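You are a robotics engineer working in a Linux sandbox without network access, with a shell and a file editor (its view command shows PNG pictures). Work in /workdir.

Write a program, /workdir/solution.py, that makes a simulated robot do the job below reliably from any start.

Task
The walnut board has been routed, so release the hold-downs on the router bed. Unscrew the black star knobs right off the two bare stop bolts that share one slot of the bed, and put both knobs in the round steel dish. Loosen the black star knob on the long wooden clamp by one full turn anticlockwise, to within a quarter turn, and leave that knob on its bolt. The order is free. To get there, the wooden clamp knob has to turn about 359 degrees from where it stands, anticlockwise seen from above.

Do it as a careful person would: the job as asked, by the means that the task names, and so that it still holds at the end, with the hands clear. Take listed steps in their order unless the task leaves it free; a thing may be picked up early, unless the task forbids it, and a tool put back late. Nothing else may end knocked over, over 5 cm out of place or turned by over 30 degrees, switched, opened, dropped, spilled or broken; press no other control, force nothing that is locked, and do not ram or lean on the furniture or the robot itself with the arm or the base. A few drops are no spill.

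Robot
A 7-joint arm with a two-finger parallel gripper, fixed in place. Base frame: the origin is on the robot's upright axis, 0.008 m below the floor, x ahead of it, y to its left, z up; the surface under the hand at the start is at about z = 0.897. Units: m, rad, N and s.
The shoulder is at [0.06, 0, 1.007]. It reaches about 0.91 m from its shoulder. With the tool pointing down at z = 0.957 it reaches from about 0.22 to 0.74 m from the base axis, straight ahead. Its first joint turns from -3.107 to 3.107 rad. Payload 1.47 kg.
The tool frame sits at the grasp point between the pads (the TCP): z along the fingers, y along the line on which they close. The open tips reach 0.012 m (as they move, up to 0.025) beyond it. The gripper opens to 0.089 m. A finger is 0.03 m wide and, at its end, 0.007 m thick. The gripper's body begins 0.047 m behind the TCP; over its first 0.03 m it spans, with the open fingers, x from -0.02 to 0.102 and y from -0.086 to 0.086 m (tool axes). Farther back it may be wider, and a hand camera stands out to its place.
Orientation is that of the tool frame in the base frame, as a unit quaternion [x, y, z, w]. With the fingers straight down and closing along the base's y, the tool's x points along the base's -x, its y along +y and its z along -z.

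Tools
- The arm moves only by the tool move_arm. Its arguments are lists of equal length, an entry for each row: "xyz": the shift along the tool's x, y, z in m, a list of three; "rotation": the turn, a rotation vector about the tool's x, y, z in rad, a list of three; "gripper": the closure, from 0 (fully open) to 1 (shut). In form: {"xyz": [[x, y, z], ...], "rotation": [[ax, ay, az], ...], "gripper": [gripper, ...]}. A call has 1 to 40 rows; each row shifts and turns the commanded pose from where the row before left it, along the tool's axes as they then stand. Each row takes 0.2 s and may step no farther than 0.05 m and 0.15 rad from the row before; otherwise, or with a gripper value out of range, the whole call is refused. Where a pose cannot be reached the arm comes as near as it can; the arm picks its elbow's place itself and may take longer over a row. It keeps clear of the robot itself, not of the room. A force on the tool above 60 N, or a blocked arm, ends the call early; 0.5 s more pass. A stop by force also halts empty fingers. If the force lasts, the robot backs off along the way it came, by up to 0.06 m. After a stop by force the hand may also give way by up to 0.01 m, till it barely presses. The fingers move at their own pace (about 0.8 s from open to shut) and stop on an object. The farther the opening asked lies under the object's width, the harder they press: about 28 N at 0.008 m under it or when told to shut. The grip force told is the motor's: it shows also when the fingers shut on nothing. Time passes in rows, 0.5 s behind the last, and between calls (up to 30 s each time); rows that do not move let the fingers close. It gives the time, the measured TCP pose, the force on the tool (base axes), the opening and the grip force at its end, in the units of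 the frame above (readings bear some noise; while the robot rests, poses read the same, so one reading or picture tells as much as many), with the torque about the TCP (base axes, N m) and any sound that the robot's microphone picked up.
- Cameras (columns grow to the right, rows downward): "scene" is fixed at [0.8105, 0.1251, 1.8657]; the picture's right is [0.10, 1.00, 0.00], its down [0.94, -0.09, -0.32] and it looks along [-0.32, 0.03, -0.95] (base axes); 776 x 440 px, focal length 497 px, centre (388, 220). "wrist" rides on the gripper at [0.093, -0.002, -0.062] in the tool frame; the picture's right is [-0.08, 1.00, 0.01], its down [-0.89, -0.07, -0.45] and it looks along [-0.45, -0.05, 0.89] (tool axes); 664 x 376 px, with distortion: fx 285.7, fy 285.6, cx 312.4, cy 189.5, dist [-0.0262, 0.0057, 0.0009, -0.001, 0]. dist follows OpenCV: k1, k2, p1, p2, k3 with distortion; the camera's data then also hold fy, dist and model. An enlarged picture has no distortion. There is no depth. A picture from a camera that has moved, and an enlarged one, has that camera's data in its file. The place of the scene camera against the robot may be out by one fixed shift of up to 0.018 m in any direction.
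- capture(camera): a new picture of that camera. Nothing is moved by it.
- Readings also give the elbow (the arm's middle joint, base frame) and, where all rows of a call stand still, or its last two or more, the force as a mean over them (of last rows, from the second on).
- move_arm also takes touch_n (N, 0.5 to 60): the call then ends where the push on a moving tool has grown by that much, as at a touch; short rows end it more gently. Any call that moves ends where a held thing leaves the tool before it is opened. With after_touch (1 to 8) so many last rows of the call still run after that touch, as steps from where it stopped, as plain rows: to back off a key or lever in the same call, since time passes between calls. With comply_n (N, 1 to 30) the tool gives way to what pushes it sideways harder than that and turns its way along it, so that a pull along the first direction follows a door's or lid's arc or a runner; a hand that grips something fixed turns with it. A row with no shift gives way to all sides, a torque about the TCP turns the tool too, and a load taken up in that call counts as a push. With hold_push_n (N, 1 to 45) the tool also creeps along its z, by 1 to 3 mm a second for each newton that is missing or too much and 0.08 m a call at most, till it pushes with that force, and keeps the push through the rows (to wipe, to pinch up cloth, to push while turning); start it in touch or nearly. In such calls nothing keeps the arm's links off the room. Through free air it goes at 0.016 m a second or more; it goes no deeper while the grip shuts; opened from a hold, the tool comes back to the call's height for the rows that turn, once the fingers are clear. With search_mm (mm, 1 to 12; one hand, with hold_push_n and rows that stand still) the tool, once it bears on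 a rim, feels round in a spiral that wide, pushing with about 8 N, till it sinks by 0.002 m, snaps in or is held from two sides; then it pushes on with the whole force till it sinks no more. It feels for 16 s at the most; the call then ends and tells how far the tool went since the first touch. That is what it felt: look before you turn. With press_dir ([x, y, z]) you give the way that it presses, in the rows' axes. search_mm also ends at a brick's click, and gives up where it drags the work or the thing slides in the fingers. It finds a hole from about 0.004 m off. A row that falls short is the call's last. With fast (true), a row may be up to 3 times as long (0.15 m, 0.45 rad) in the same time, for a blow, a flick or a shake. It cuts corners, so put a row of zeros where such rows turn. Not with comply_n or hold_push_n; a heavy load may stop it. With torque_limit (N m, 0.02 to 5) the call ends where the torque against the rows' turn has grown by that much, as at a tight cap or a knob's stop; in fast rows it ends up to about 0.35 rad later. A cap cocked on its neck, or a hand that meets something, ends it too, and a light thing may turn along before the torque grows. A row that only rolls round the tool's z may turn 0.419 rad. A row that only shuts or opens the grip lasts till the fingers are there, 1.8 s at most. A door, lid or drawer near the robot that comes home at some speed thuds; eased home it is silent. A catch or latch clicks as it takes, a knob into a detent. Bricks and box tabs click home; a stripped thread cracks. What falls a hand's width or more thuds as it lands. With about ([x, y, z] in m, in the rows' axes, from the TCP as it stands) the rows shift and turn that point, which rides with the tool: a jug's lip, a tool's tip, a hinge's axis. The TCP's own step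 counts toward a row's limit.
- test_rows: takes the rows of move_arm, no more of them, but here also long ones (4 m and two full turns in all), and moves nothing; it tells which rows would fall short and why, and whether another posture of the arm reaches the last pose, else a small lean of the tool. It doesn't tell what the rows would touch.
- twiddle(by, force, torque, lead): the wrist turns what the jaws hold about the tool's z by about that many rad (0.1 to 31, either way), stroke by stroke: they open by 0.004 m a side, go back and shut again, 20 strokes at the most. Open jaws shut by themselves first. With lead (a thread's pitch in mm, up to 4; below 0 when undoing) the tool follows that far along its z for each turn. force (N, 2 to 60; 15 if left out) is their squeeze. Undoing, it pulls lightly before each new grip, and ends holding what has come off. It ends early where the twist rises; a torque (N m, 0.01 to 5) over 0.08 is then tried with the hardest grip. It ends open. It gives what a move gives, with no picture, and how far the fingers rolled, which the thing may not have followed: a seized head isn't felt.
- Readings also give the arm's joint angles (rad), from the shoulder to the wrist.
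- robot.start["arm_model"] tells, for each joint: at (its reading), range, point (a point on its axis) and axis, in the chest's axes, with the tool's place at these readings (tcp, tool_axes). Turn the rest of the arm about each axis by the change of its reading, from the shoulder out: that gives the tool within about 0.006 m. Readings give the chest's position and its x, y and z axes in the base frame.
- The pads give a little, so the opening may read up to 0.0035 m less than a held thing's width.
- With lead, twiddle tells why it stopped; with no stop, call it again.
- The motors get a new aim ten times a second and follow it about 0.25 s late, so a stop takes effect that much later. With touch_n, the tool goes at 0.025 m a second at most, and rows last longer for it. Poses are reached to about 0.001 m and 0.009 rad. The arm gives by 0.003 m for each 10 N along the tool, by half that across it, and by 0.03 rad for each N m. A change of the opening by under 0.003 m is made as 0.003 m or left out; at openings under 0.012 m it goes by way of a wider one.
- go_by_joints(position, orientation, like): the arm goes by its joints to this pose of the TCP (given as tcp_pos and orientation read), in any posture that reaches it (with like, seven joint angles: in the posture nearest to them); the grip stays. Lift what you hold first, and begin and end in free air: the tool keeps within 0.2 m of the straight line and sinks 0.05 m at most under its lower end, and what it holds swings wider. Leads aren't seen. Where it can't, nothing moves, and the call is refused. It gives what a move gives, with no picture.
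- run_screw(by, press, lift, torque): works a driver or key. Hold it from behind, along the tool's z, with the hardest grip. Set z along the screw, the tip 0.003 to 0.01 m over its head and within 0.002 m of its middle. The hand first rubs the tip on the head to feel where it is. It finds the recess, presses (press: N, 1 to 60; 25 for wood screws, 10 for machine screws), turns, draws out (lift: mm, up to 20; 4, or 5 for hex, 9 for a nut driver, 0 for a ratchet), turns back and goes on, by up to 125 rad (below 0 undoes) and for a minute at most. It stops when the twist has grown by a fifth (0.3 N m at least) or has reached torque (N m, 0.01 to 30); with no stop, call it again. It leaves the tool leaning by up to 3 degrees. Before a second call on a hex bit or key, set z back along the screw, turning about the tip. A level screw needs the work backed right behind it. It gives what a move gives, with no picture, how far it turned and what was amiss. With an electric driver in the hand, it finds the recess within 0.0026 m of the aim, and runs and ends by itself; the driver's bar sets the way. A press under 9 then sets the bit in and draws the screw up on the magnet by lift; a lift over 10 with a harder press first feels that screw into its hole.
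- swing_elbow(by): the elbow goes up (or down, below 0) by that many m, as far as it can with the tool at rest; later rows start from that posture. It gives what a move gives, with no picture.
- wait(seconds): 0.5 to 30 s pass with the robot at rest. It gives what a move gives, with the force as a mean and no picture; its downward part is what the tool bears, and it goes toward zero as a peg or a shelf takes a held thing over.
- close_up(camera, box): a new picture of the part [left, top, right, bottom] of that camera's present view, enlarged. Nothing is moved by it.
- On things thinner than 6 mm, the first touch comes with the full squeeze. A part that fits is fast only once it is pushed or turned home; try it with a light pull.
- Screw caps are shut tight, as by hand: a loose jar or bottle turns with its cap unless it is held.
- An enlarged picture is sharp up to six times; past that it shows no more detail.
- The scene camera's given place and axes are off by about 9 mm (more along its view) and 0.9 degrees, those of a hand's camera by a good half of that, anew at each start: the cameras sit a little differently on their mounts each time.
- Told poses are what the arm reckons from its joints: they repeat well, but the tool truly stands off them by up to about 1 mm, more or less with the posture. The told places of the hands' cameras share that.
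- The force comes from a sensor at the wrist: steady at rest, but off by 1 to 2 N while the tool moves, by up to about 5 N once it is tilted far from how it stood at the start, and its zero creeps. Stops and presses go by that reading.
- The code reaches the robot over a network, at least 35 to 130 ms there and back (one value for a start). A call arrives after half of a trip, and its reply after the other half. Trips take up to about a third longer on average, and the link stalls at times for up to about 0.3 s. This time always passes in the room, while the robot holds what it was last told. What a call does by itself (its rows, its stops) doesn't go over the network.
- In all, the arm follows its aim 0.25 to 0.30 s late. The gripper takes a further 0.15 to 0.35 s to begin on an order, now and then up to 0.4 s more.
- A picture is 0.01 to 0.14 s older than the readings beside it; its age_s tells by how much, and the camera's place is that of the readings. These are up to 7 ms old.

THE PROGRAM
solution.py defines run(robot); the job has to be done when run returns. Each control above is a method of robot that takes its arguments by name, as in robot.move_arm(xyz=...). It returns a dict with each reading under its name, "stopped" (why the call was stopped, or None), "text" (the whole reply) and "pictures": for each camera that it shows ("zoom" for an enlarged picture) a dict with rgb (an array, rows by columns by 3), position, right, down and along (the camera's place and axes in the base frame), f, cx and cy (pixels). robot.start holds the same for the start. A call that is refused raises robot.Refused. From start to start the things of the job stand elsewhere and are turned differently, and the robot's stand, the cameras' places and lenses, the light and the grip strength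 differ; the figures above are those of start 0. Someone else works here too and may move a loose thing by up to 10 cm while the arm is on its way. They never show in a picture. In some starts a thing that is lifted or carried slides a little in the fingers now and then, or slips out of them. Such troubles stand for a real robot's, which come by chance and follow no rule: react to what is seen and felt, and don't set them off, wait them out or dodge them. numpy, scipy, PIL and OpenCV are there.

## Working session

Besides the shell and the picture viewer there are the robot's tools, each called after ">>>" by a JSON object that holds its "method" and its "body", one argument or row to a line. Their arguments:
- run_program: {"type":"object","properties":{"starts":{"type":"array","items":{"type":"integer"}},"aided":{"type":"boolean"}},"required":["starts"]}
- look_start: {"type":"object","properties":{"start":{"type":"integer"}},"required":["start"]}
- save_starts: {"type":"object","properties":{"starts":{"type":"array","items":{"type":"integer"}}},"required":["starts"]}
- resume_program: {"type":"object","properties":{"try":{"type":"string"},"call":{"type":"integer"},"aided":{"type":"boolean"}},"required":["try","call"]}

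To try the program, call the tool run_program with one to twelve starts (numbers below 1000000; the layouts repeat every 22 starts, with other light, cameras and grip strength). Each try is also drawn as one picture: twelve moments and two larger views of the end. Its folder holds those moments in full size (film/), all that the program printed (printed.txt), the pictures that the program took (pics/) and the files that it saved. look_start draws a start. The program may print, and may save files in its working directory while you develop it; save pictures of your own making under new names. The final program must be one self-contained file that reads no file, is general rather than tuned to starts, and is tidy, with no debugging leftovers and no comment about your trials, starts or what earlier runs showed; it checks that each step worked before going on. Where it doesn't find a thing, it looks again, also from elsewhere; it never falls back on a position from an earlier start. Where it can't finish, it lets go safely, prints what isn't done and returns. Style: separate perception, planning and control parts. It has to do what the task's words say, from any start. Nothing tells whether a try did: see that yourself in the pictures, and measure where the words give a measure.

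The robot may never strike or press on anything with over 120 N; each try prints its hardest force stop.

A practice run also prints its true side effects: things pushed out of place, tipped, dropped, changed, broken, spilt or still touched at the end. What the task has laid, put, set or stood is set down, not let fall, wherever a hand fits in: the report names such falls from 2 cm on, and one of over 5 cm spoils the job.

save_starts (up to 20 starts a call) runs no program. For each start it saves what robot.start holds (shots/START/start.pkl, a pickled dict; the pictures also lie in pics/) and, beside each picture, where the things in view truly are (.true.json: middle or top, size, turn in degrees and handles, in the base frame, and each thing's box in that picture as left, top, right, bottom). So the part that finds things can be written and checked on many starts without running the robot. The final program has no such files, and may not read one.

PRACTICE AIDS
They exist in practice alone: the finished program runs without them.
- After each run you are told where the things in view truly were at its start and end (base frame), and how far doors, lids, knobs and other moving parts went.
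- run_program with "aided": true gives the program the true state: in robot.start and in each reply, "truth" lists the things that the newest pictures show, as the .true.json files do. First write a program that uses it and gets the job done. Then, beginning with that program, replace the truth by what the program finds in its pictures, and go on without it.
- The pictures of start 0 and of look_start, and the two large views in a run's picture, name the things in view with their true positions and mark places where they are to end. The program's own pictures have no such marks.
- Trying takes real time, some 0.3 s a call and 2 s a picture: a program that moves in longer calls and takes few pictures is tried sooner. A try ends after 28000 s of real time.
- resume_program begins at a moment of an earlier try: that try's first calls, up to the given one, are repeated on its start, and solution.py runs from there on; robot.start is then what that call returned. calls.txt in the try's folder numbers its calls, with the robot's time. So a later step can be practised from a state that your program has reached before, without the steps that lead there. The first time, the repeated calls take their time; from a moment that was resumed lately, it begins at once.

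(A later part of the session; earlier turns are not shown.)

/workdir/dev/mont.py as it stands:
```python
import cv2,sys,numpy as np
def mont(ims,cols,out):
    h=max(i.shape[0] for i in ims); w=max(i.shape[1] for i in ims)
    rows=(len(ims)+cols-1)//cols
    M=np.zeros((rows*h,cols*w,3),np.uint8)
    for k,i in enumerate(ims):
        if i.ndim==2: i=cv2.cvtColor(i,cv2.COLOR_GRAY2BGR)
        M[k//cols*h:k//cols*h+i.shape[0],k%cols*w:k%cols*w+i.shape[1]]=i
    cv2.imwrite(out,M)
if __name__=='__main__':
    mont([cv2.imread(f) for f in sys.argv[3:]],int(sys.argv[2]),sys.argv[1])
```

View /workdir/dev/m1.png

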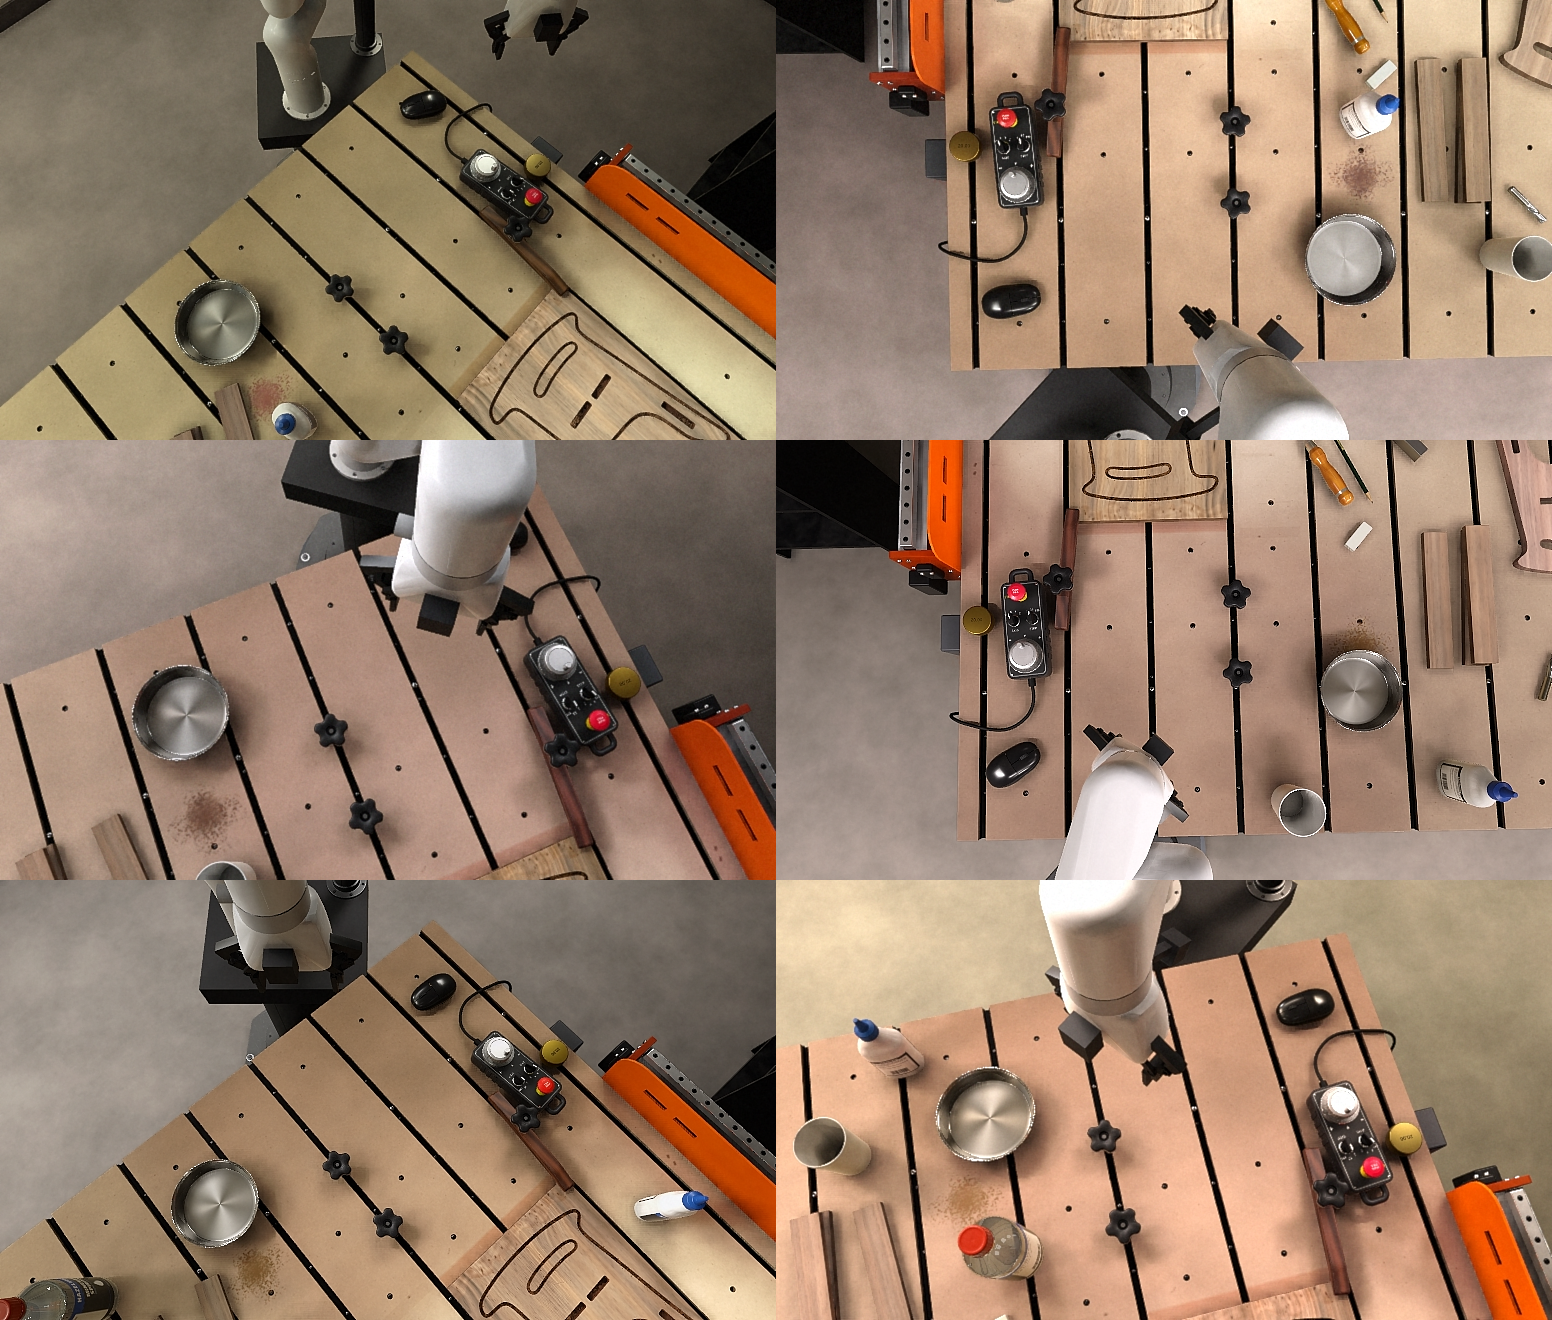

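View /workdir/dev/m2.png

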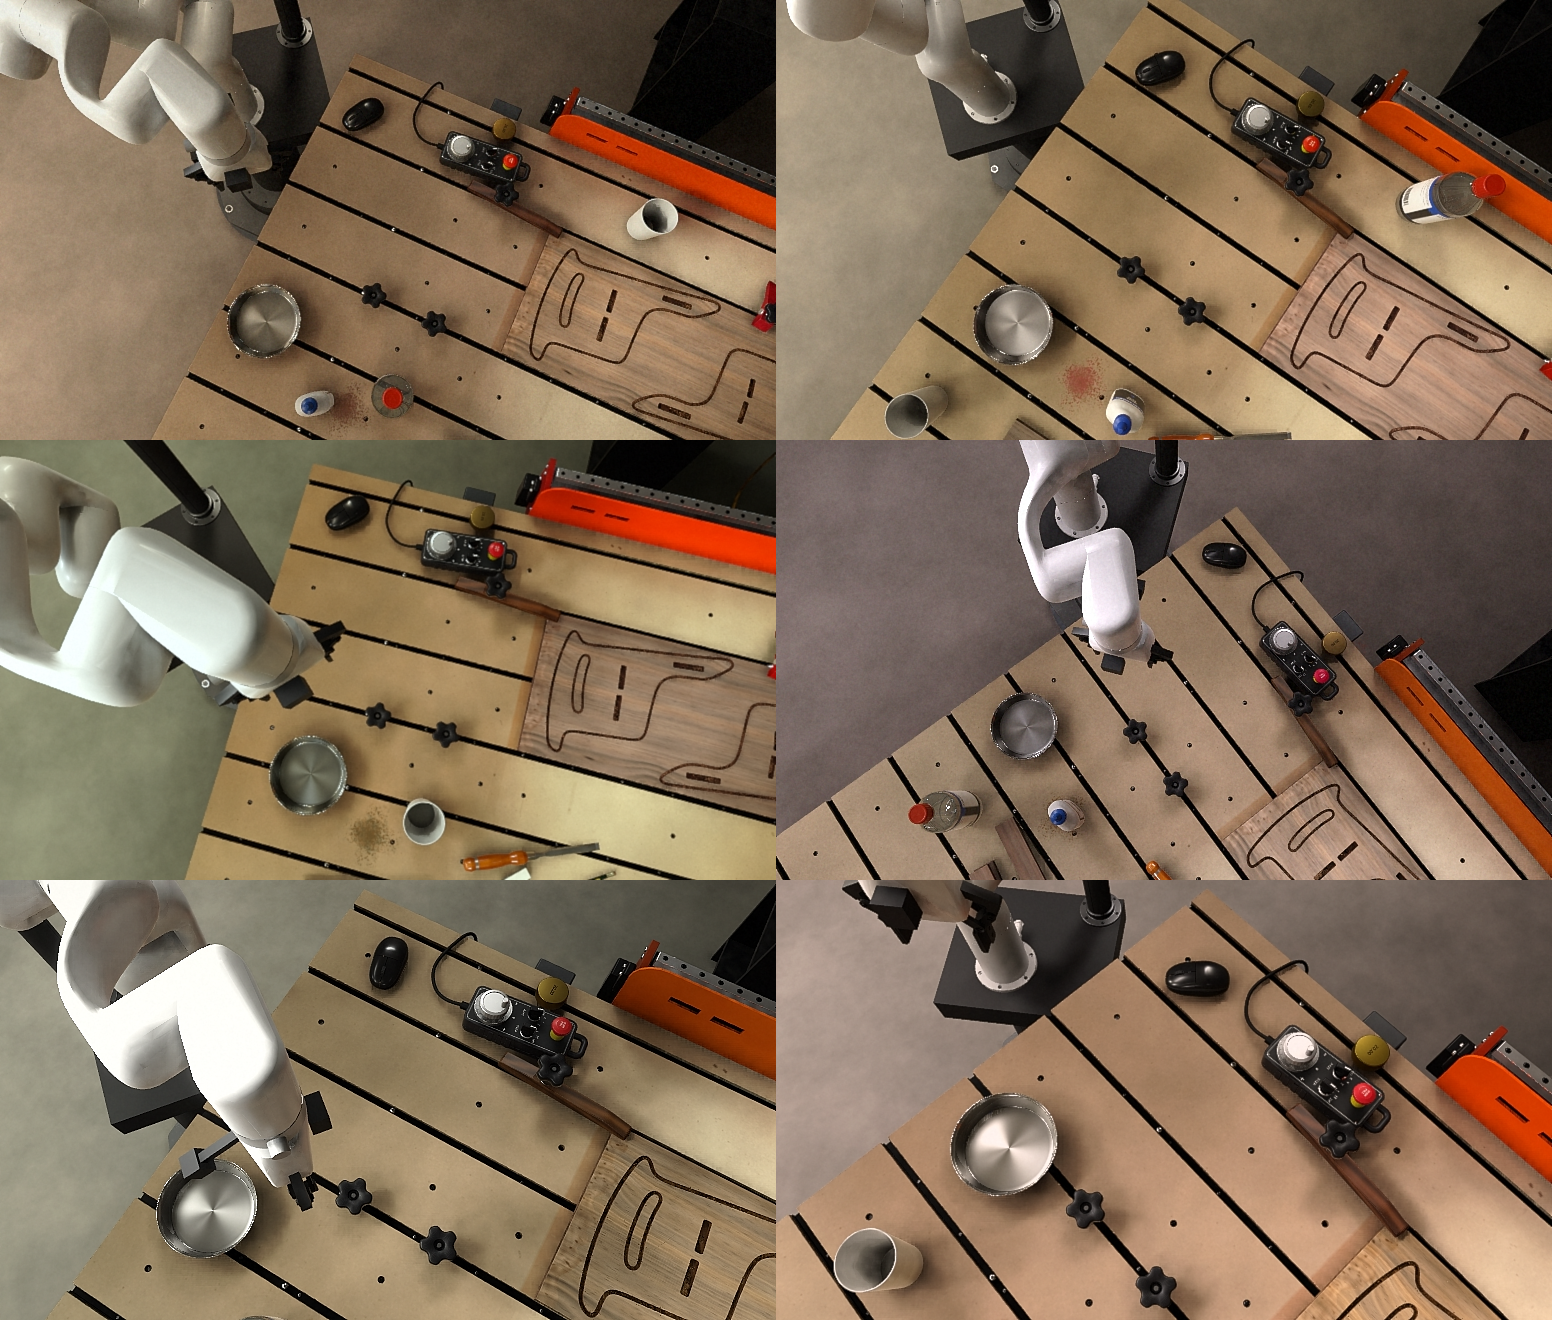

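View /workdir/dev/m3.png

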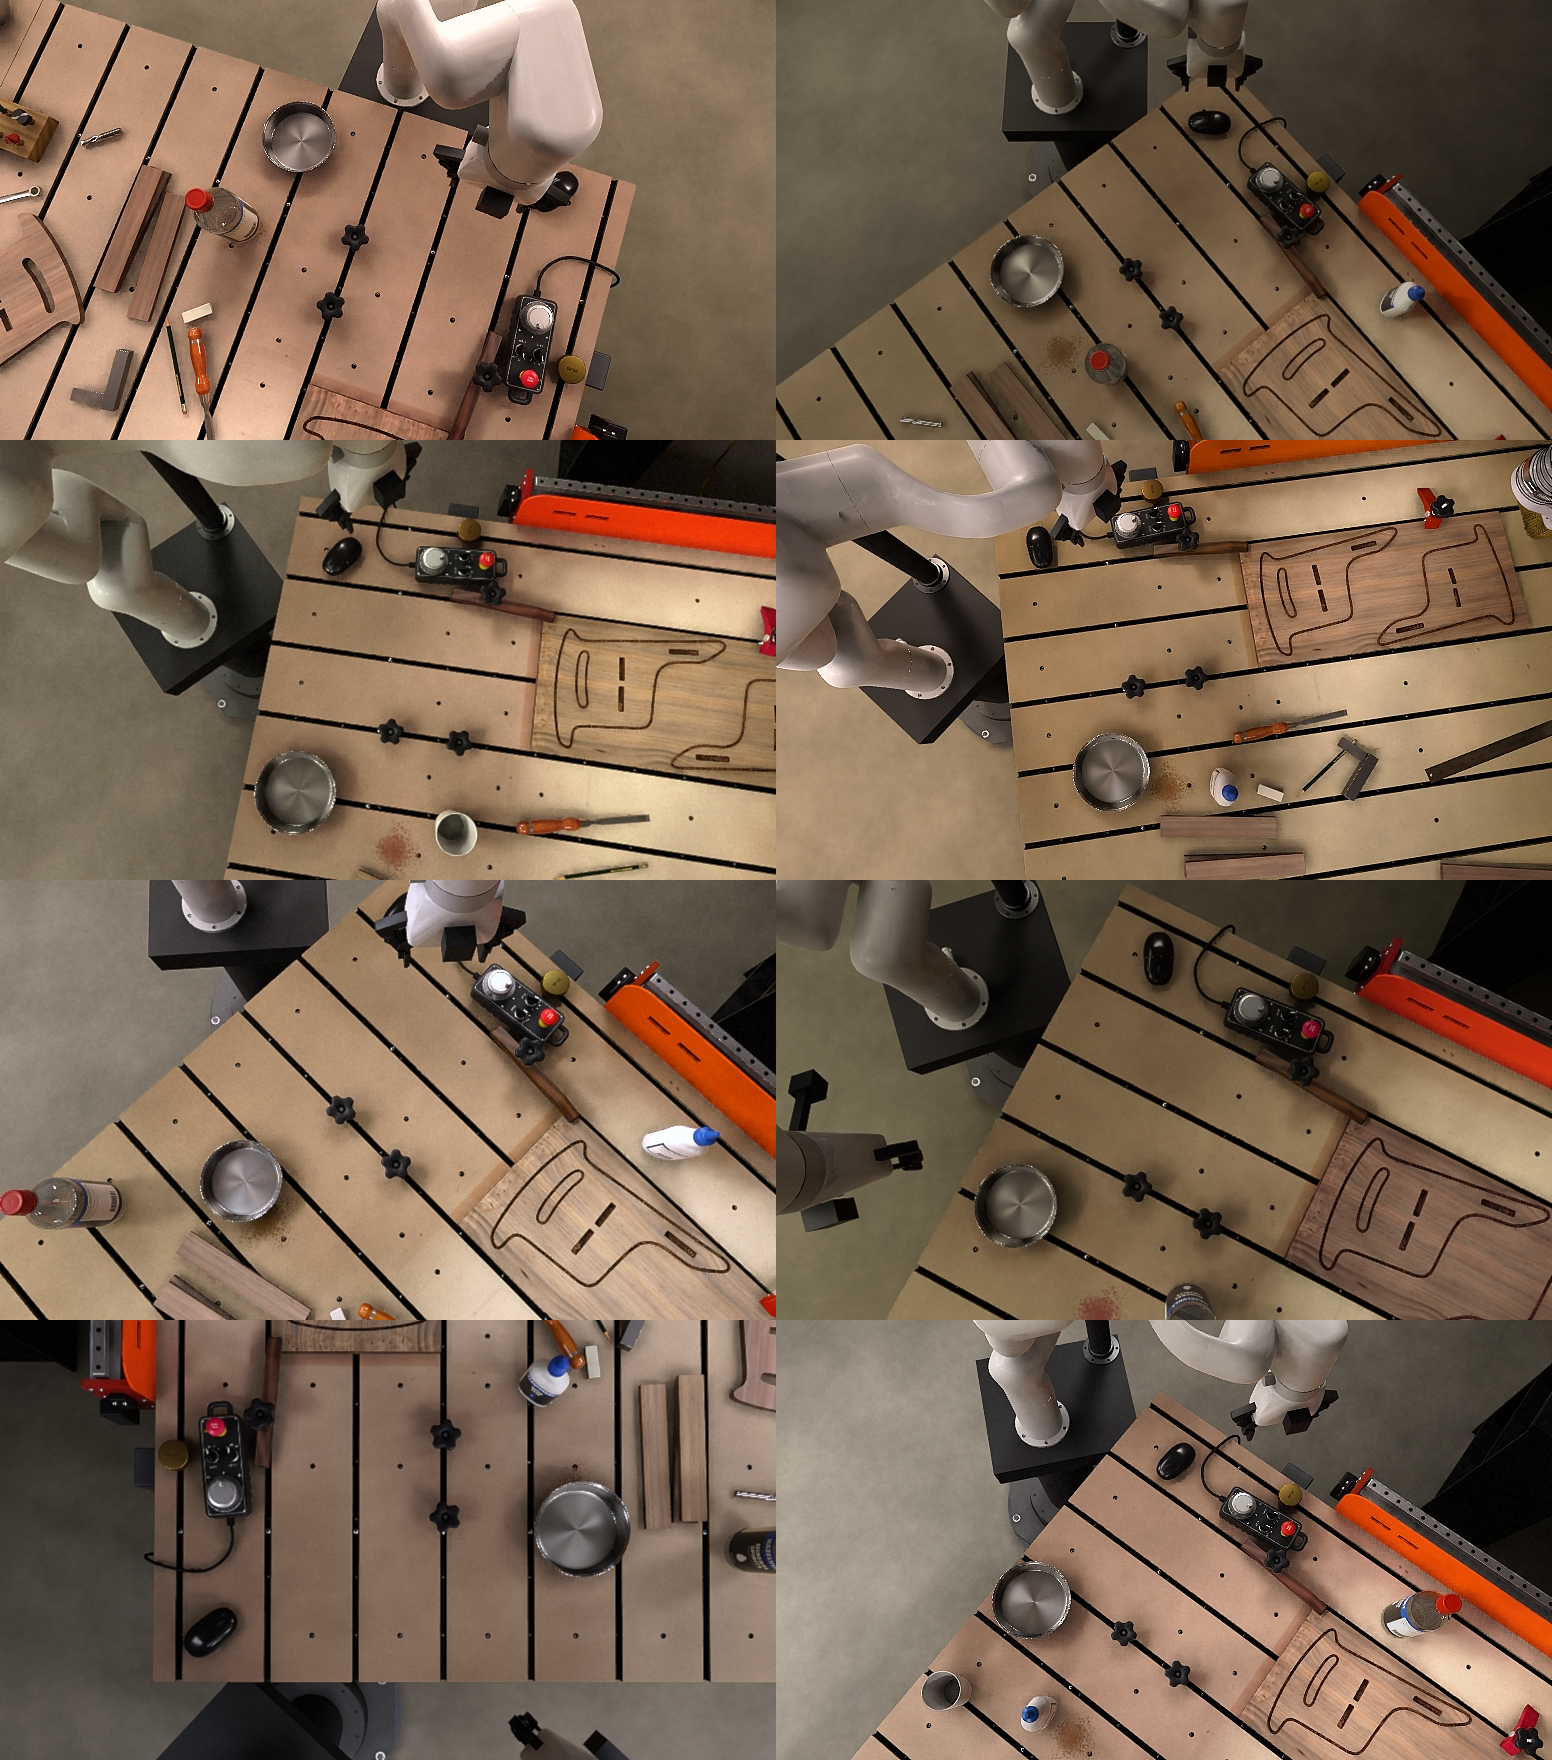

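```bash
cd /workdir; cat > dev/tab.py <<'E'
import pickle,json,numpy as np,sys
for i in map(int,sys.argv[1:]):
    s=pickle.load(open(f'shots/{i}/start.pkl','rb'))
    T={}
    for c in('scene','wrist'):
        for t in json.load(open(f'shots/{i}/pics/000_{c}.true.json'))['things']: T[t['name']]=t
    print('==',i,s['tcp_pos'],s['orientation'],s['joint angles'],'chest',s['chest position'],'cam',s['pictures']['scene']['position'],s['pictures']['scene']['f'])
    for n,t in T.items():
        if any(k in n for k in('mouse','wheel','dial','cord','brass')): continue
        c=np.array(t['centre'])
        print('   ',n,t['centre'],'r=%.3f'%np.hypot(*c[:2]),{k:t[k] for k in('size','now','foot_top_z','handles') if k in t})
E
python3 dev/tab.py 0 1 2 3 4 5 6 7 12 15
```

```text
== 0 [0.2577, 0.4327, 1.147] [0.0, 1.0, 0.0, 0.0] [1.126, 0.031, 0.017, 1.487, 0.0, 1.623, -1.998] chest [-0.0, -0.0001, 1.0069] cam [0.8105 0.1251 1.8657] 496.7
    front stop bolt [0.608, 0.063, 0.905] r=0.611 {'now': -0.4656, 'handles': [[0.608, 0.063, 0.916]]}
    knob dish [0.649, -0.166, 0.919] r=0.670 {'size': [0.157, 0.153, 0.043], 'foot_top_z': [0.897, 0.94]}
    wooden clamp knob [0.535, 0.413, 0.962] r=0.676 {'now': -127.2, 'handles': [[0.535, 0.413, 0.968]]}
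    jog pendant [0.433, 0.42, 0.917] r=0.603 {'size': [0.074, 0.222, 0.039], 'foot_top_z': [0.897, 0.937]}
    emergency stop button [0.471, 0.458, 0.957] r=0.657 {'now': 0.0, 'handles': [[0.471, 0.458, 0.966]]}
    wooden clamp arm [0.557, 0.428, 0.915] r=0.702 {'now': 0.0, 'handles': [[0.595, 0.453, 0.92]]}
== 1 [0.3777, 0.1038, 1.1374] [0.001, 1.0, 0.0, 0.0] [1.443, -0.698, -0.696, 1.957, -0.433, 1.74, -2.346] chest [0.0, 0.0, 1.007] cam [0.4341 0.2688 1.7737] 548.6
    front stop bolt [0.538, 0.191, 0.84] r=0.571 {'now': -0.4365, 'handles': [[0.538, 0.191, 0.85]]}
    knob dish [0.597, -0.01, 0.854] r=0.597 {'size': [0.151, 0.147, 0.043], 'foot_top_z': [0.832, 0.876]}
    rear stop bolt [0.634, 0.284, 0.84] r=0.695 {'now': -0.6015, 'handles': [[0.634, 0.284, 0.85]]}
    wooden clamp knob [0.448, 0.514, 0.893] r=0.682 {'now': -128.1, 'handles': [[0.448, 0.514, 0.899]]}
    front stop knob [0.537, 0.192, 0.858] r=0.570 {'size': [0.05, 0.051, 0.024], 'foot_top_z': [0.846, 0.87], 'handles': [[0.538, 0.191, 0.865]]}
    rear stop knob [0.635, 0.284, 0.858] r=0.696 {'size': [0.051, 0.05, 0.024], 'foot_top_z': [0.846, 0.87], 'handles': [[0.634, 0.284, 0.865]]}
== 2 [0.4651, 0.2174, 1.1412] [0.0, 1.0, 0.0, 0.001] [0.473, -0.033, 0.019, 1.578, 0.0, 1.595, -2.649] chest [0.0, 0.0001, 1.0071] cam [0.6782 0.2181 1.7544] 604.4
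    front stop bolt [0.595, 0.113, 0.835] r=0.606 {'now': -0.4332, 'handles': [[0.595, 0.113, 0.845]]}
    knob dish [0.63, -0.108, 0.848] r=0.639 {'size': [0.142, 0.138, 0.042], 'foot_top_z': [0.827, 0.869]}
    rear stop bolt [0.698, 0.195, 0.835] r=0.725 {'now': -0.5968, 'handles': [[0.698, 0.195, 0.845]]}
    wooden clamp knob [0.535, 0.44, 0.888] r=0.693 {'now': -128.3, 'handles': [[0.535, 0.44, 0.893]]}
    front stop knob [0.594, 0.114, 0.853] r=0.605 {'size': [0.049, 0.05, 0.024], 'foot_top_z': [0.841, 0.865], 'handles': [[0.595, 0.113, 0.859]]}
    rear stop knob [0.699, 0.195, 0.853] r=0.726 {'size': [0.05, 0.05, 0.024], 'foot_top_z': [0.841, 0.865], 'handles': [[0.698, 0.195, 0.859]]}
    emergency stop button [0.476, 0.483, 0.883] r=0.678 {'now': 0.0, 'handles': [[0.476, 0.483, 0.891]]}
    jog pendant [0.44, 0.448, 0.846] r=0.628 {'size': [0.069, 0.207, 0.037], 'foot_top_z': [0.827, 0.864]}
    wooden clamp arm [0.556, 0.453, 0.844] r=0.717 {'now': 0.0, 'handles': [[0.592, 0.476, 0.848]]}
== 3 [0.3716, 0.2469, 1.1765] [0.0, 1.0, 0.0, -0.002] [0.716, -0.206, -0.04, 1.653, -0.005, 1.696, -2.464] chest [-0.0, -0.0, 1.0072] cam [0.4643 0.2749 1.8941] 502.7
    front stop bolt [0.597, 0.215, 0.93] r=0.635 {'now': -0.484, 'handles': [[0.597, 0.215, 0.941]]}
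    knob dish [0.722, 0.026, 0.946] r=0.722 {'size': [0.15, 0.147, 0.049], 'foot_top_z': [0.921, 0.97]}
    rear stop bolt [0.706, 0.317, 0.93] r=0.774 {'now': -0.6669, 'handles': [[0.706, 0.317, 0.941]]}
    wooden clamp knob [0.503, 0.575, 0.989] r=0.764 {'now': -126.5, 'handles': [[0.503, 0.575, 0.995]]}
    front stop knob [0.596, 0.216, 0.95] r=0.634 {'size': [0.055, 0.056, 0.027], 'foot_top_z': [0.937, 0.964], 'handles': [[0.597, 0.215, 0.957]]}
    brush cup [0.481, -0.016, 0.975] r=0.481 {'size': [0.08, 0.078, 0.108], 'foot_top_z': [0.921, 1.029]}
    jog pendant [0.396, 0.576, 0.942] r=0.699 {'size': [0.077, 0.231, 0.041], 'foot_top_z': [0.921, 0.962]}
    rear stop knob [0.707, 0.317, 0.95] r=0.775 {'size': [0.056, 0.056, 0.027], 'foot_top_z': [0.937, 0.964], 'handles': [[0.706, 0.317, 0.957]]}
    emergency stop button [0.434, 0.618, 0.983] r=0.755 {'now': 0.0, 'handles': [[0.434, 0.618, 0.992]]}
== 4 [0.3524, 0.1495, 1.11] [0.0, 1.0, 0.0, 0.001] [1.098, -0.565, -0.436, 2.089, -0.229, 1.573, -2.419] chest [0.0001, 0.0001, 1.007] cam [0.7104 0.2637 1.7129] 526.8
    front stop bolt [0.547, 0.179, 0.814] r=0.576 {'now': -0.4188, 'handles': [[0.547, 0.179, 0.824]]}
    knob dish [0.61, -0.02, 0.826] r=0.610 {'size': [0.143, 0.139, 0.038], 'foot_top_z': [0.807, 0.845]}
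    rear stop bolt [0.644, 0.263, 0.814] r=0.696 {'now': -0.577, 'handles': [[0.644, 0.263, 0.824]]}
    wooden clamp knob [0.475, 0.492, 0.865] r=0.684 {'now': -129.2, 'handles': [[0.475, 0.492, 0.871]]}
    front stop knob [0.547, 0.18, 0.832] r=0.576 {'size': [0.048, 0.049, 0.023], 'foot_top_z': [0.82, 0.843], 'handles': [[0.547, 0.179, 0.838]]}
    rear stop knob [0.645, 0.263, 0.832] r=0.697 {'size': [0.048, 0.048, 0.023], 'foot_top_z': [0.82, 0.843], 'handles': [[0.644, 0.263, 0.838]]}
    jog pendant [0.383, 0.496, 0.825] r=0.627 {'size': [0.067, 0.2, 0.035], 'foot_top_z': [0.807, 0.842]}
== 5 [0.4521, 0.2785, 1.1144] [-0.001, 1.0, 0.0, 0.0] [0.538, 0.024, 0.082, 1.59, -0.002, 1.527, -2.524] chest [-0.0001, -0.0, 1.007] cam [0.6199 0.4719 1.718 ] 604.4
    front stop bolt [0.503, 0.273, 0.833] r=0.572 {'now': -0.4305, 'handles': [[0.503, 0.273, 0.843]]}
    knob dish [0.585, 0.113, 0.844] r=0.596 {'size': [0.146, 0.142, 0.037], 'foot_top_z': [0.826, 0.863]}
    rear stop bolt [0.585, 0.376, 0.833] r=0.695 {'now': -0.5932, 'handles': [[0.585, 0.376, 0.843]]}
    wooden clamp knob [0.373, 0.577, 0.885] r=0.687 {'now': -128.2, 'handles': [[0.373, 0.577, 0.891]]}
    lid [0.708, 0.282, 1.051] r=0.762 {'size': [0.033, 0.033, 0.021], 'foot_top_z': [1.04, 1.061]}
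    front stop knob [0.502, 0.274, 0.851] r=0.572 {'size': [0.049, 0.05, 0.024], 'foot_top_z': [0.839, 0.863], 'handles': [[0.503, 0.273, 0.857]]}
    rear stop knob [0.586, 0.376, 0.851] r=0.696 {'size': [0.05, 0.05, 0.024], 'foot_top_z': [0.839, 0.863], 'handles': [[0.585, 0.376, 0.857]]}
    mineral spirits [0.708, 0.282, 0.942] r=0.762 {'size': [0.072, 0.072, 0.232], 'foot_top_z': [0.826, 1.058]}
    wooden clamp washer [0.373, 0.577, 0.853] r=0.687 {'now': -0.0005}
    wooden clamp arm [0.39, 0.594, 0.842] r=0.711 {'now': 0.0, 'handles': [[0.42, 0.624, 0.846]]}
== 6 [0.3644, 0.0446, 1.0989] [0.0, 1.0, 0.0, 0.0] [1.311, -0.874, -0.684, 2.14, -0.511, 1.726, -2.4] chest [0.0001, -0.0, 1.0069] cam [0.7351 0.1882 2.0762] 604.4
    front stop bolt [0.584, 0.203, 0.836] r=0.618 {'now': -0.4348, 'handles': [[0.584, 0.203, 0.846]]}
    knob dish [0.581, -0.017, 0.85] r=0.581 {'size': [0.144, 0.14, 0.041], 'foot_top_z': [0.829, 0.87]}
    rear stop bolt [0.668, 0.306, 0.836] r=0.735 {'now': -0.5991, 'handles': [[0.668, 0.306, 0.846]]}
    wooden clamp knob [0.456, 0.511, 0.889] r=0.685 {'now': -128.2, 'handles': [[0.456, 0.511, 0.895]]}
    front stop knob [0.583, 0.204, 0.855] r=0.618 {'size': [0.05, 0.05, 0.024], 'foot_top_z': [0.843, 0.867], 'handles': [[0.584, 0.203, 0.861]]}
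    lid [0.776, 0.192, 1.056] r=0.799 {'size': [0.033, 0.033, 0.021], 'foot_top_z': [1.046, 1.067]}
    glue bottle [0.757, 0.047, 0.913] r=0.758 {'size': [0.064, 0.041, 0.169], 'foot_top_z': [0.829, 0.998]}
== 7 [0.0811, 0.3658, 1.1983] [-0.001, 1.0, 0.0, 0.0] [1.501, -0.281, 0.009, 1.658, 0.003, 1.765, -1.634] chest [0.0, 0.0002, 1.0069] cam [0.5697 0.2567 1.9165] 514.8
    knob dish [0.577, -0.029, 0.913] r=0.578 {'size': [0.149, 0.145, 0.044], 'foot_top_z': [0.891, 0.935]}
    wooden clamp knob [0.477, 0.563, 0.955] r=0.738 {'now': -127.2, 'handles': [[0.477, 0.563, 0.961]]}
== 12 [0.3304, 0.2163, 1.1293] [0.0, 1.0, 0.0, 0.0] [0.883, -0.428, -0.154, 1.984, -0.065, 1.58, -2.4] chest [-0.0, -0.0001, 1.007] cam [0.5282 0.1489 1.7827] 500.4
    front stop bolt [0.434, 0.046, 0.835] r=0.436 {'now': -0.4384, 'handles': [[0.434, 0.046, 0.846]]}
    knob dish [0.298, -0.127, 0.85] r=0.324 {'size': [0.14, 0.137, 0.043], 'foot_top_z': [0.828, 0.872]}
    rear stop bolt [0.568, 0.055, 0.835] r=0.571 {'now': -0.604, 'handles': [[0.568, 0.055, 0.846]]}
    wooden clamp knob [0.574, 0.352, 0.889] r=0.673 {'now': -128.0, 'handles': [[0.574, 0.352, 0.895]]}
    front stop knob [0.434, 0.047, 0.854] r=0.437 {'size': [0.05, 0.051, 0.024], 'foot_top_z': [0.842, 0.866], 'handles': [[0.434, 0.046, 0.86]]}
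    jog pendant [0.5, 0.414, 0.847] r=0.649 {'size': [0.07, 0.209, 0.037], 'foot_top_z': [0.828, 0.865]}
    emergency stop button [0.551, 0.422, 0.884] r=0.694 {'now': 0.0, 'handles': [[0.551, 0.422, 0.892]]}
    rear stop knob [0.569, 0.054, 0.854] r=0.572 {'size': [0.051, 0.051, 0.024], 'foot_top_z': [0.842, 0.866], 'handles': [[0.568, 0.055, 0.86]]}
    wooden clamp arm [0.599, 0.351, 0.845] r=0.694 {'now': 0.0, 'handles': [[0.642, 0.349, 0.849]]}
== 15 [0.2222, 0.461, 1.0308] [0.0, 1.0, 0.0, 0.0] [1.229, 0.033, 0.003, 1.819, 0.0, 1.29, -1.909] chest [-0.0003, 0.0001, 1.0071] cam [0.5348 0.2665 1.7592] 434.5
    knob dish [0.536, 0.13, 0.836] r=0.552 {'size': [0.155, 0.151, 0.04], 'foot_top_z': [0.817, 0.856]}
    rear stop bolt [0.541, 0.389, 0.824] r=0.666 {'now': -0.5928, 'handles': [[0.541, 0.389, 0.834]]}
    wooden clamp knob [0.336, 0.597, 0.876] r=0.685 {'now': -128.9, 'handles': [[0.336, 0.597, 0.882]]}
    jog pendant [0.242, 0.587, 0.835] r=0.635 {'size': [0.069, 0.205, 0.036], 'foot_top_z': [0.817, 0.853]}
    emergency stop button [0.271, 0.628, 0.872] r=0.684 {'now': 0.0, 'handles': [[0.271, 0.628, 0.88]]}
    wooden clamp arm [0.354, 0.613, 0.833] r=0.708 {'now': 0.0, 'handles': [[0.385, 0.642, 0.837]]}
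    front stop knob [0.454, 0.289, 0.842] r=0.538 {'size': [0.049, 0.05, 0.024], 'foot_top_z': [0.83, 0.854], 'handles': [[0.455, 0.289, 0.848]]}
    rear stop knob [0.541, 0.389, 0.842] r=0.666 {'size': [0.05, 0.05, 0.024], 'foot_top_z': [0.83, 0.854], 'handles': [[0.541, 0.389, 0.848]]}
```

>>> {"method": "save_starts", "body": {
  "starts": [20,21,22,23,24,25,26,27,28,29,30,31,32,33,34,35,36,37,38,39]
}}

```text
shots/20: start.pkl, pics/000_scene.true.json, pics/000_wrist.true.json
shots/21: start.pkl, pics/000_scene.true.json, pics/000_wrist.true.json
shots/22: start.pkl, pics/000_scene.true.json, pics/000_wrist.true.json
shots/23: start.pkl, pics/000_scene.true.json, pics/000_wrist.true.json
shots/24: start.pkl, pics/000_scene.true.json, pics/000_wrist.true.json
shots/25: start.pkl, pics/000_scene.true.json, pics/000_wrist.true.json
shots/26: start.pkl, pics/000_scene.true.json, pics/000_wrist.true.json
shots/27: start.pkl, pics/000_scene.true.json, pics/000_wrist.true.json
shots/28: start.pkl, pics/000_scene.true.json, pics/000_wrist.true.json
shots/29: start.pkl, pics/000_scene.true.json, pics/000_wrist.true.json
shots/30: start.pkl, pics/000_scene.true.json, pics/000_wrist.true.json
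shots/31: start.pkl, pics/000_scene.true.json, pics/000_wrist.true.json
shots/32: start.pkl, pics/000_scene.true.json, pics/000_wrist.true.json
shots/33: start.pkl, pics/000_scene.true.json, pics/000_wrist.true.json
shots/34: start.pkl, pics/000_scene.true.json, pics/000_wrist.true.json
shots/35: start.pkl, pics/000_scene.true.json, pics/000_wrist.true.json
shots/36: start.pkl, pics/000_scene.true.json, pics/000_wrist.true.json
shots/37: start.pkl, pics/000_scene.true.json, pics/000_wrist.true.json
shots/38: start.pkl, pics/000_scene.true.json, pics/000_wrist.true.json
shots/39: start.pkl, pics/000_scene.true.json, pics/000_wrist.true.json
```

```bash
cd /workdir; ls . shots dev; cat > dev/tab2.py <<'E'
import pickle,json,numpy as np,sys,glob
names={}
for i in sorted(int(p.split('/')[1]) for p in glob.glob('shots/*')):
    s=pickle.load(open(f'shots/{i}/start.pkl','rb'))
    T={}
    for c in('scene','wrist'):
        for t in json.load(open(f'shots/{i}/pics/000_{c}.true.json'))['things']: T[t['name']]=t
    for n,t in T.items(): names.setdefault(n,[]).append(t.get('size'))
    d=T.get('knob dish'); bed=d['foot_top_z'][0]
    def r(n): return '%.3f'%np.hypot(*T[n]['centre'][:2]) if n in T else '  -  '
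    def h(n): return '%.3f'%(T[n]['centre'][2]-bed) if n in T else '  -  '
    def dd(a,b): return '%.3f'%np.hypot(*(np.array(T[a]['centre'])-T[b]['centre'])[:2]) if a in T and b in T else '  -  '
    print(i,'bed',bed,'tcp-bed %.3f'%(s['tcp_pos'][2]-bed),'r',r('front stop bolt'),r('rear stop bolt'),r('wooden clamp knob'),r('knob dish'),'h',h('front stop knob'),h('wooden clamp knob'),'dish',d['size'],'d',dd('front stop bolt','rear stop bolt'),dd('front stop bolt','wooden clamp knob'),dd('rear stop bolt','wooden clamp knob'),dd('front stop bolt','knob dish'),dd('emergency stop button','wooden clamp knob'),T.get('wooden clamp knob',{}).get('now'))
for n,v in names.items(): print(n,len(v),v[0])
E
python3 dev/tab2.py
```

```text
.:
dev
pics
shots
start0

dev:
m1.png
m2.png
m3.png
mont.py
tab.py

shots:
0
1
10
11
12
13
14
15
16
17
18
19
2
20
21
22
23
24
25
26
27
28
29
3
30
31
32
33
34
35
36
37
38
39
4
5
6
7
8
9
0 bed 0.897 tcp-bed 0.250 r 0.611   -   0.676 0.670 h   -   0.065 dish [0.157, 0.153, 0.043] d   -   0.358   -   0.233 0.078 -127.2
1 bed 0.832 tcp-bed 0.305 r 0.571 0.695 0.682 0.597 h 0.026 0.061 dish [0.151, 0.147, 0.043] d 0.134 0.335 0.296 0.209   -   -128.1
2 bed 0.827 tcp-bed 0.314 r 0.606 0.725 0.693 0.639 h 0.026 0.061 dish [0.142, 0.138, 0.042] d 0.132 0.332 0.294 0.224 0.073 -128.3
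3 bed 0.921 tcp-bed 0.256 r 0.635 0.774 0.764 0.722 h 0.029 0.068 dish [0.15, 0.147, 0.049] d 0.149 0.372 0.328 0.227 0.081 -126.5
4 bed 0.807 tcp-bed 0.303 r 0.576 0.696 0.684 0.610 h 0.025 0.058 dish [0.143, 0.139, 0.038] d 0.128 0.321 0.285 0.209   -   -129.2
5 bed 0.826 tcp-bed 0.288 r 0.572 0.695 0.687 0.596 h 0.025 0.059 dish [0.146, 0.142, 0.037] d 0.132 0.331 0.292 0.180   -   -128.2
6 bed 0.829 tcp-bed 0.270 r 0.618 0.735 0.685 0.581 h 0.026 0.060 dish [0.144, 0.14, 0.041] d 0.133 0.334 0.295 0.220   -   -128.2
7 bed 0.891 tcp-bed 0.307 r   -     -   0.738 0.578 h   -   0.064 dish [0.149, 0.145, 0.044] d   -     -     -     -     -   -127.2
8 bed 0.809 tcp-bed 0.305 r 0.565 0.692 0.712 0.535 h 0.025 0.059 dish [0.14, 0.136, 0.043] d 0.130 0.328 0.290 0.165   -   -129.1
9 bed 0.822 tcp-bed 0.228 r 0.603 0.725 0.707 0.587 h 0.026 0.060 dish [0.136, 0.133, 0.039] d 0.132 0.334 0.295 0.228   -   -128.9
10 bed 0.921 tcp-bed 0.231 r 0.553 0.699 0.756 0.428 h 0.028 0.067 dish [0.15, 0.146, 0.045] d 0.147 0.370 0.327 0.220   -   -126.6
11 bed 0.919 tcp-bed 0.287 r 0.632   -   0.759 0.508 h 0.029 0.067 dish [0.156, 0.152, 0.043] d   -   0.367   -   0.157   -   -126.7
12 bed 0.828 tcp-bed 0.301 r 0.436 0.571 0.673 0.324 h 0.026 0.061 dish [0.14, 0.137, 0.043] d 0.134 0.337 0.297 0.220 0.074 -128.0
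13 bed 0.814 tcp-bed 0.222 r 0.556 0.679 0.690 0.526 h   -   0.059 dish [0.15, 0.146, 0.042] d 0.129 0.326 0.288 0.213 0.071 -129.1
14 bed 0.81 tcp-bed 0.271 r 0.561   -   0.673 0.504 h 0.025 0.059 dish [0.147, 0.144, 0.043] d   -   0.325   -   0.205 0.072 -129.2
15 bed 0.817 tcp-bed 0.214 r   -   0.666 0.685 0.552 h 0.025 0.059 dish [0.155, 0.151, 0.04] d   -     -   0.292   -   0.072 -128.9
16 bed 0.798 tcp-bed 0.276 r 0.556 0.680 0.699 0.614 h 0.025 0.058 dish [0.13, 0.127, 0.038] d 0.128 0.321 0.284 0.196 0.071 -129.3
17 bed 0.832 tcp-bed 0.289 r 0.559 0.684 0.688 0.479 h 0.025 0.059 dish [0.135, 0.131, 0.04] d 0.132 0.330 0.291 0.199   -   -128.3
18 bed 0.791 tcp-bed 0.227 r 0.594 0.707 0.670 0.707 h 0.024 0.057 dish [0.148, 0.144, 0.041] d 0.127 0.320 0.282 0.211   -   -129.3
19 bed 0.814 tcp-bed 0.301 r 0.597   -   0.663 0.494 h   -   0.060 dish [0.154, 0.15, 0.04] d   -   0.330   -   0.193 0.072 -128.3
20 bed 0.808 tcp-bed 0.230 r 0.629 0.746 0.703 0.670 h 0.026 0.060 dish [0.132, 0.129, 0.041] d 0.131 0.327 0.289 0.224 0.072 -129.1
21 bed 0.797 tcp-bed 0.280 r 0.630 0.747 0.719 0.584 h 0.025 0.058 dish [0.133, 0.129, 0.038] d 0.128 0.318 0.281 0.177   -   -128.8
22 bed 0.897 tcp-bed 0.288 r 0.611 0.734 0.676 0.670 h 0.028 0.065 dish [0.157, 0.153, 0.043] d 0.143 0.358 0.316 0.233 0.078 -127.2
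23 bed 0.832 tcp-bed 0.276 r 0.571 0.695 0.682 0.597 h 0.026 0.061 dish [0.151, 0.147, 0.043] d 0.134 0.335 0.296 0.209 0.073 -128.1
24 bed 0.827 tcp-bed 0.292 r 0.606 0.725 0.693 0.639 h   -   0.061 dish [0.142, 0.138, 0.042] d 0.132 0.332 0.294 0.224 0.073 -128.3
25 bed 0.921 tcp-bed 0.301 r 0.635 0.773 0.763 0.722 h 0.029 0.068 dish [0.15, 0.147, 0.049] d 0.148 0.371 0.328 0.227   -   -126.5
26 bed 0.807 tcp-bed 0.315 r 0.576   -   0.684 0.610 h   -   0.058 dish [0.143, 0.139, 0.038] d   -   0.321   -   0.209 0.070 -129.2
27 bed 0.826 tcp-bed 0.240 r 0.572 0.695 0.687 0.596 h 0.025 0.059 dish [0.146, 0.142, 0.037] d 0.132 0.331 0.292 0.180 0.072 -128.2
28 bed 0.829 tcp-bed 0.239 r 0.618 0.735 0.685 0.581 h 0.026 0.060 dish [0.144, 0.14, 0.041] d 0.133 0.334 0.295 0.220   -   -128.2
29 bed 0.891 tcp-bed 0.219 r 0.581 0.718 0.738 0.578 h 0.027 0.064 dish [0.149, 0.145, 0.044] d 0.142 0.357 0.315 0.244   -   -127.2
30 bed 0.809 tcp-bed 0.225 r 0.565 0.692 0.712 0.535 h 0.025 0.059 dish [0.14, 0.136, 0.043] d 0.130 0.328 0.290 0.165   -   -129.1
31 bed 0.822 tcp-bed 0.267 r 0.603 0.725 0.707 0.587 h 0.026 0.060 dish [0.136, 0.133, 0.039] d 0.132 0.334 0.295 0.228 0.073 -128.9
32 bed 0.921 tcp-bed 0.311 r 0.553 0.699 0.756 0.428 h   -   0.067 dish [0.15, 0.146, 0.045] d 0.147 0.370 0.327 0.220   -   -126.6
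33 bed 0.919 tcp-bed 0.293 r 0.632 0.768 0.759 0.508 h 0.029 0.067 dish [0.156, 0.152, 0.043] d 0.146 0.367 0.325 0.157   -   -126.7
34 bed 0.828 tcp-bed 0.248 r 0.436 0.571 0.673 0.324 h 0.026 0.061 dish [0.14, 0.137, 0.043] d 0.134 0.337 0.297 0.220 0.074 -128.0
35 bed 0.814 tcp-bed 0.262 r 0.556 0.679 0.690 0.526 h 0.025 0.059 dish [0.15, 0.146, 0.042] d 0.129 0.326 0.288 0.213 0.072 -129.1
36 bed 0.81 tcp-bed 0.261 r 0.561 0.682 0.673 0.504 h 0.025 0.059 dish [0.147, 0.144, 0.043] d 0.129 0.325 0.286 0.205   -   -129.2
37 bed 0.817 tcp-bed 0.280 r 0.539 0.666 0.685 0.552 h 0.025 0.059 dish [0.155, 0.151, 0.04] d 0.132 0.330 0.292 0.178 0.072 -128.9
38 bed 0.798 tcp-bed 0.322 r 0.556 0.680 0.699 0.614 h 0.025 0.058 dish [0.13, 0.127, 0.038] d 0.128 0.321 0.284 0.196   -   -129.3
39 bed 0.832 tcp-bed 0.221 r 0.559 0.684 0.688 0.479 h 0.025 0.059 dish [0.135, 0.131, 0.04] d 0.132 0.330 0.291 0.199 0.072 -128.3
front stop bolt 38 None
knob dish 40 [0.157, 0.153, 0.043]
wooden clamp knob 40 None
jog wheel 27 None
axis selector dial 24 None
step selector dial 24 None
brass setting block 15 [0.054, 0.054, 0.021]
computer mouse 26 [0.104, 0.06, 0.036]
jog pendant 22 [0.074, 0.222, 0.039]
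emergency stop button 20 None
primary mouse button 27 None
scroll wheel 20 None
secondary mouse button 27 None
wooden clamp arm 20 None
pendant cord 5 None
rear stop bolt 34 None
front stop knob 33 [0.05, 0.051, 0.024]
rear stop knob 20 [0.051, 0.05, 0.024]
brush cup 8 [0.08, 0.078, 0.108]
lid 6 [0.033, 0.033, 0.021]
mineral spirits 6 [0.072, 0.072, 0.232]
wooden clamp washer 2 None
glue bottle 6 [0.064, 0.041, 0.169]
seat slat 1 [0.237, 0.041, 0.011]
wooden clamp bolt 2 None
eraser 1 [0.02, 0.055, 0.011]
```

```bash
cd /workdir; cat > dev/truth.py <<'E'
import pickle,json,numpy as np,glob
def starts(): return sorted(int(p.split('/')[-1]) for p in glob.glob('/workdir/shots/*'))
def load(i): return pickle.load(open(f'/workdir/shots/{i}/start.pkl','rb'))
def truth(i):
    T={}
    for j in starts():
        if j%22==i%22:
            for c in('scene','wrist'):
                for t in json.load(open(f'/workdir/shots/{j}/pics/000_{c}.true.json'))['things']: T.setdefault(t['name'],t)
    return T
E
cat > dev/reach.py <<'E'
from truth import *
for i in range(22):
    s=load(i);T=truth(i);m=s['arm_model'];P=np.array(m['point'])
    sh=P[0]+s['chest position']
    L=np.linalg.norm(P[3]-P[1])+np.linalg.norm(P[4]-P[3])
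    o=[]
    for n in('front stop bolt','rear stop bolt','wooden clamp knob','knob dish'):
        if n not in T: o.append('   -   ');continue
        c=np.array(T[n]['centre']);
        z=c[2]+(0.027 if 'bolt' in n else 0.006)
        r=np.hypot(*(c-sh)[:2])
        mx=np.sqrt(L**2-(z+0.247-sh[2])**2)+0.076
        o.append('%.3f/%+.3f'%(r,mx-r))
    print(i,np.round(sh,3),round(L,4),o)
E
cd dev; python3 reach.py
```

```text
0 [ 0.06  -0.     1.007] 0.6489 ['0.552/+0.150', '0.675/+0.027', '0.630/+0.061', '0.612/+0.092']
1 [0.06  0.    1.007] 0.6488 ['0.515/+0.201', '0.640/+0.076', '0.644/+0.066', '0.537/+0.180']
2 [0.06  0.    1.007] 0.6488 ['0.547/+0.170', '0.667/+0.050', '0.647/+0.063', '0.580/+0.138']
3 [0.06  0.    1.007] 0.6487 ['0.578/+0.116', '0.720/-0.025', '0.726/-0.045', '0.663/+0.033']
4 [0.06  0.    1.007] 0.6487 ['0.519/+0.201', '0.640/+0.079', '0.644/+0.072', '0.550/+0.170']
5 [0.06  0.    1.007] 0.6488 ['0.520/+0.197', '0.646/+0.071', '0.656/+0.055', '0.537/+0.181']
6 [0.06  0.    1.007] 0.6489 ['0.562/+0.155', '0.681/+0.036', '0.646/+0.064', '0.521/+0.197']
7 [0.06  0.    1.007] 0.6488 ['0.526/+0.178', '0.664/+0.039', '0.700/-0.008', '0.518/+0.187']
8 [ 0.06  -0.     1.007] 0.6488 ['0.513/+0.207', '0.641/+0.079', '0.679/+0.036', '0.476/+0.244']
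9 [ 0.06  -0.     1.007] 0.6487 ['0.550/+0.167', '0.675/+0.043', '0.674/+0.038', '0.527/+0.192']
10 [ 0.06  -0.     1.007] 0.6488 ['0.528/+0.167', '0.671/+0.024', '0.707/-0.025', '0.425/+0.272']
11 [0.06  0.    1.007] 0.6488 ['0.579/+0.116', '0.717/-0.022', '0.727/-0.045', '0.451/+0.246']
12 [ 0.06  -0.     1.007] 0.6489 ['0.377/+0.340', '0.511/+0.206', '0.623/+0.088', '0.270/+0.448']
13 [ 0.06  -0.     1.007] 0.6489 ['0.499/+0.219', '0.625/+0.094', '0.651/+0.063', '0.465/+0.254']
14 [ 0.06  -0.     1.007] 0.6489 ['0.506/+0.213', '0.629/+0.091', '0.637/+0.077', '0.444/+0.276']
15 [0.06  0.    1.007] 0.6488 ['0.490/+0.229', '0.619/+0.100', '0.658/+0.055', '0.494/+0.226']
16 [0.06  0.    1.007] 0.6488 ['0.502/+0.219', '0.628/+0.093', '0.663/+0.054', '0.555/+0.167']
17 [0.06  0.    1.007] 0.6489 ['0.505/+0.211', '0.631/+0.085', '0.652/+0.058', '0.419/+0.299']
18 [0.06  0.    1.007] 0.6488 ['0.536/+0.186', '0.651/+0.071', '0.627/+0.091', '0.647/+0.076']
19 [0.06  0.    1.007] 0.6488 ['0.538/+0.181', '   -   ', '0.618/+0.096', '0.435/+0.285']
20 [0.06  0.    1.007] 0.6488 ['0.571/+0.149', '0.688/+0.031', '0.657/+0.057', '0.611/+0.110']
21 [0.06  0.    1.007] 0.6488 ['0.572/+0.149', '0.690/+0.030', '0.675/+0.042', '0.524/+0.197']
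```

>>> {"method": "look_start", "body": {
  "start": 3
}}

```text
time_s: 0.0
tcp_pos: [0.3716, 0.2469, 1.1765]
orientation: [0.0, 1.0, 0.0, -0.002]
wrist_force: [0.0, 0.0, 0.0]
torque: [0.0, 0.0, 0.0]
width: 0.0888
finger_force: 0.2
joint angles: [0.716, -0.206, -0.04, 1.653, -0.005, 1.696, -2.464]
elbow: [0.055, -0.0071, 1.3051]
chest position: [-0.0, -0.0, 1.0072]
chest axes: [[1.0, 0.0, 0.0], [0.0, 1.0, 0.0], [0.0, 0.0, 1.0]]
pictures: runs/003_start3/pics/000_scene.png, runs/003_start3/pics/000_wrist.png
```

View /workdir/runs/003_start3/pics/000_scene.png

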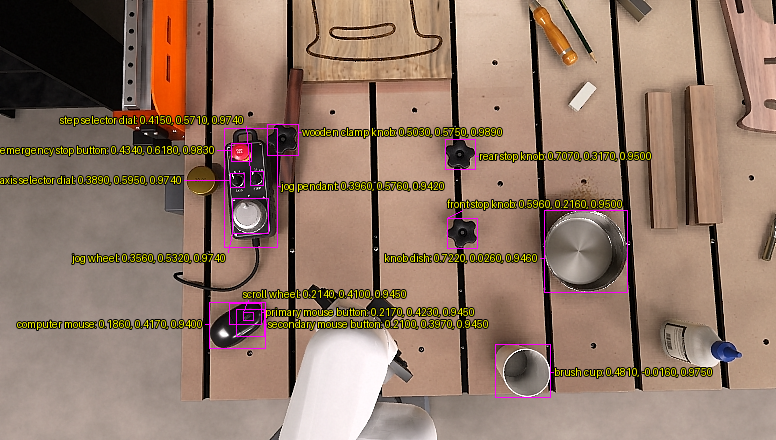

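```bash
cd /workdir; python3 dev/mont.py dev/m1.png 2 shots/{1,2,3,4,5,7,10,11}/pics/000_wrist.png
```

```text
(no output)
```

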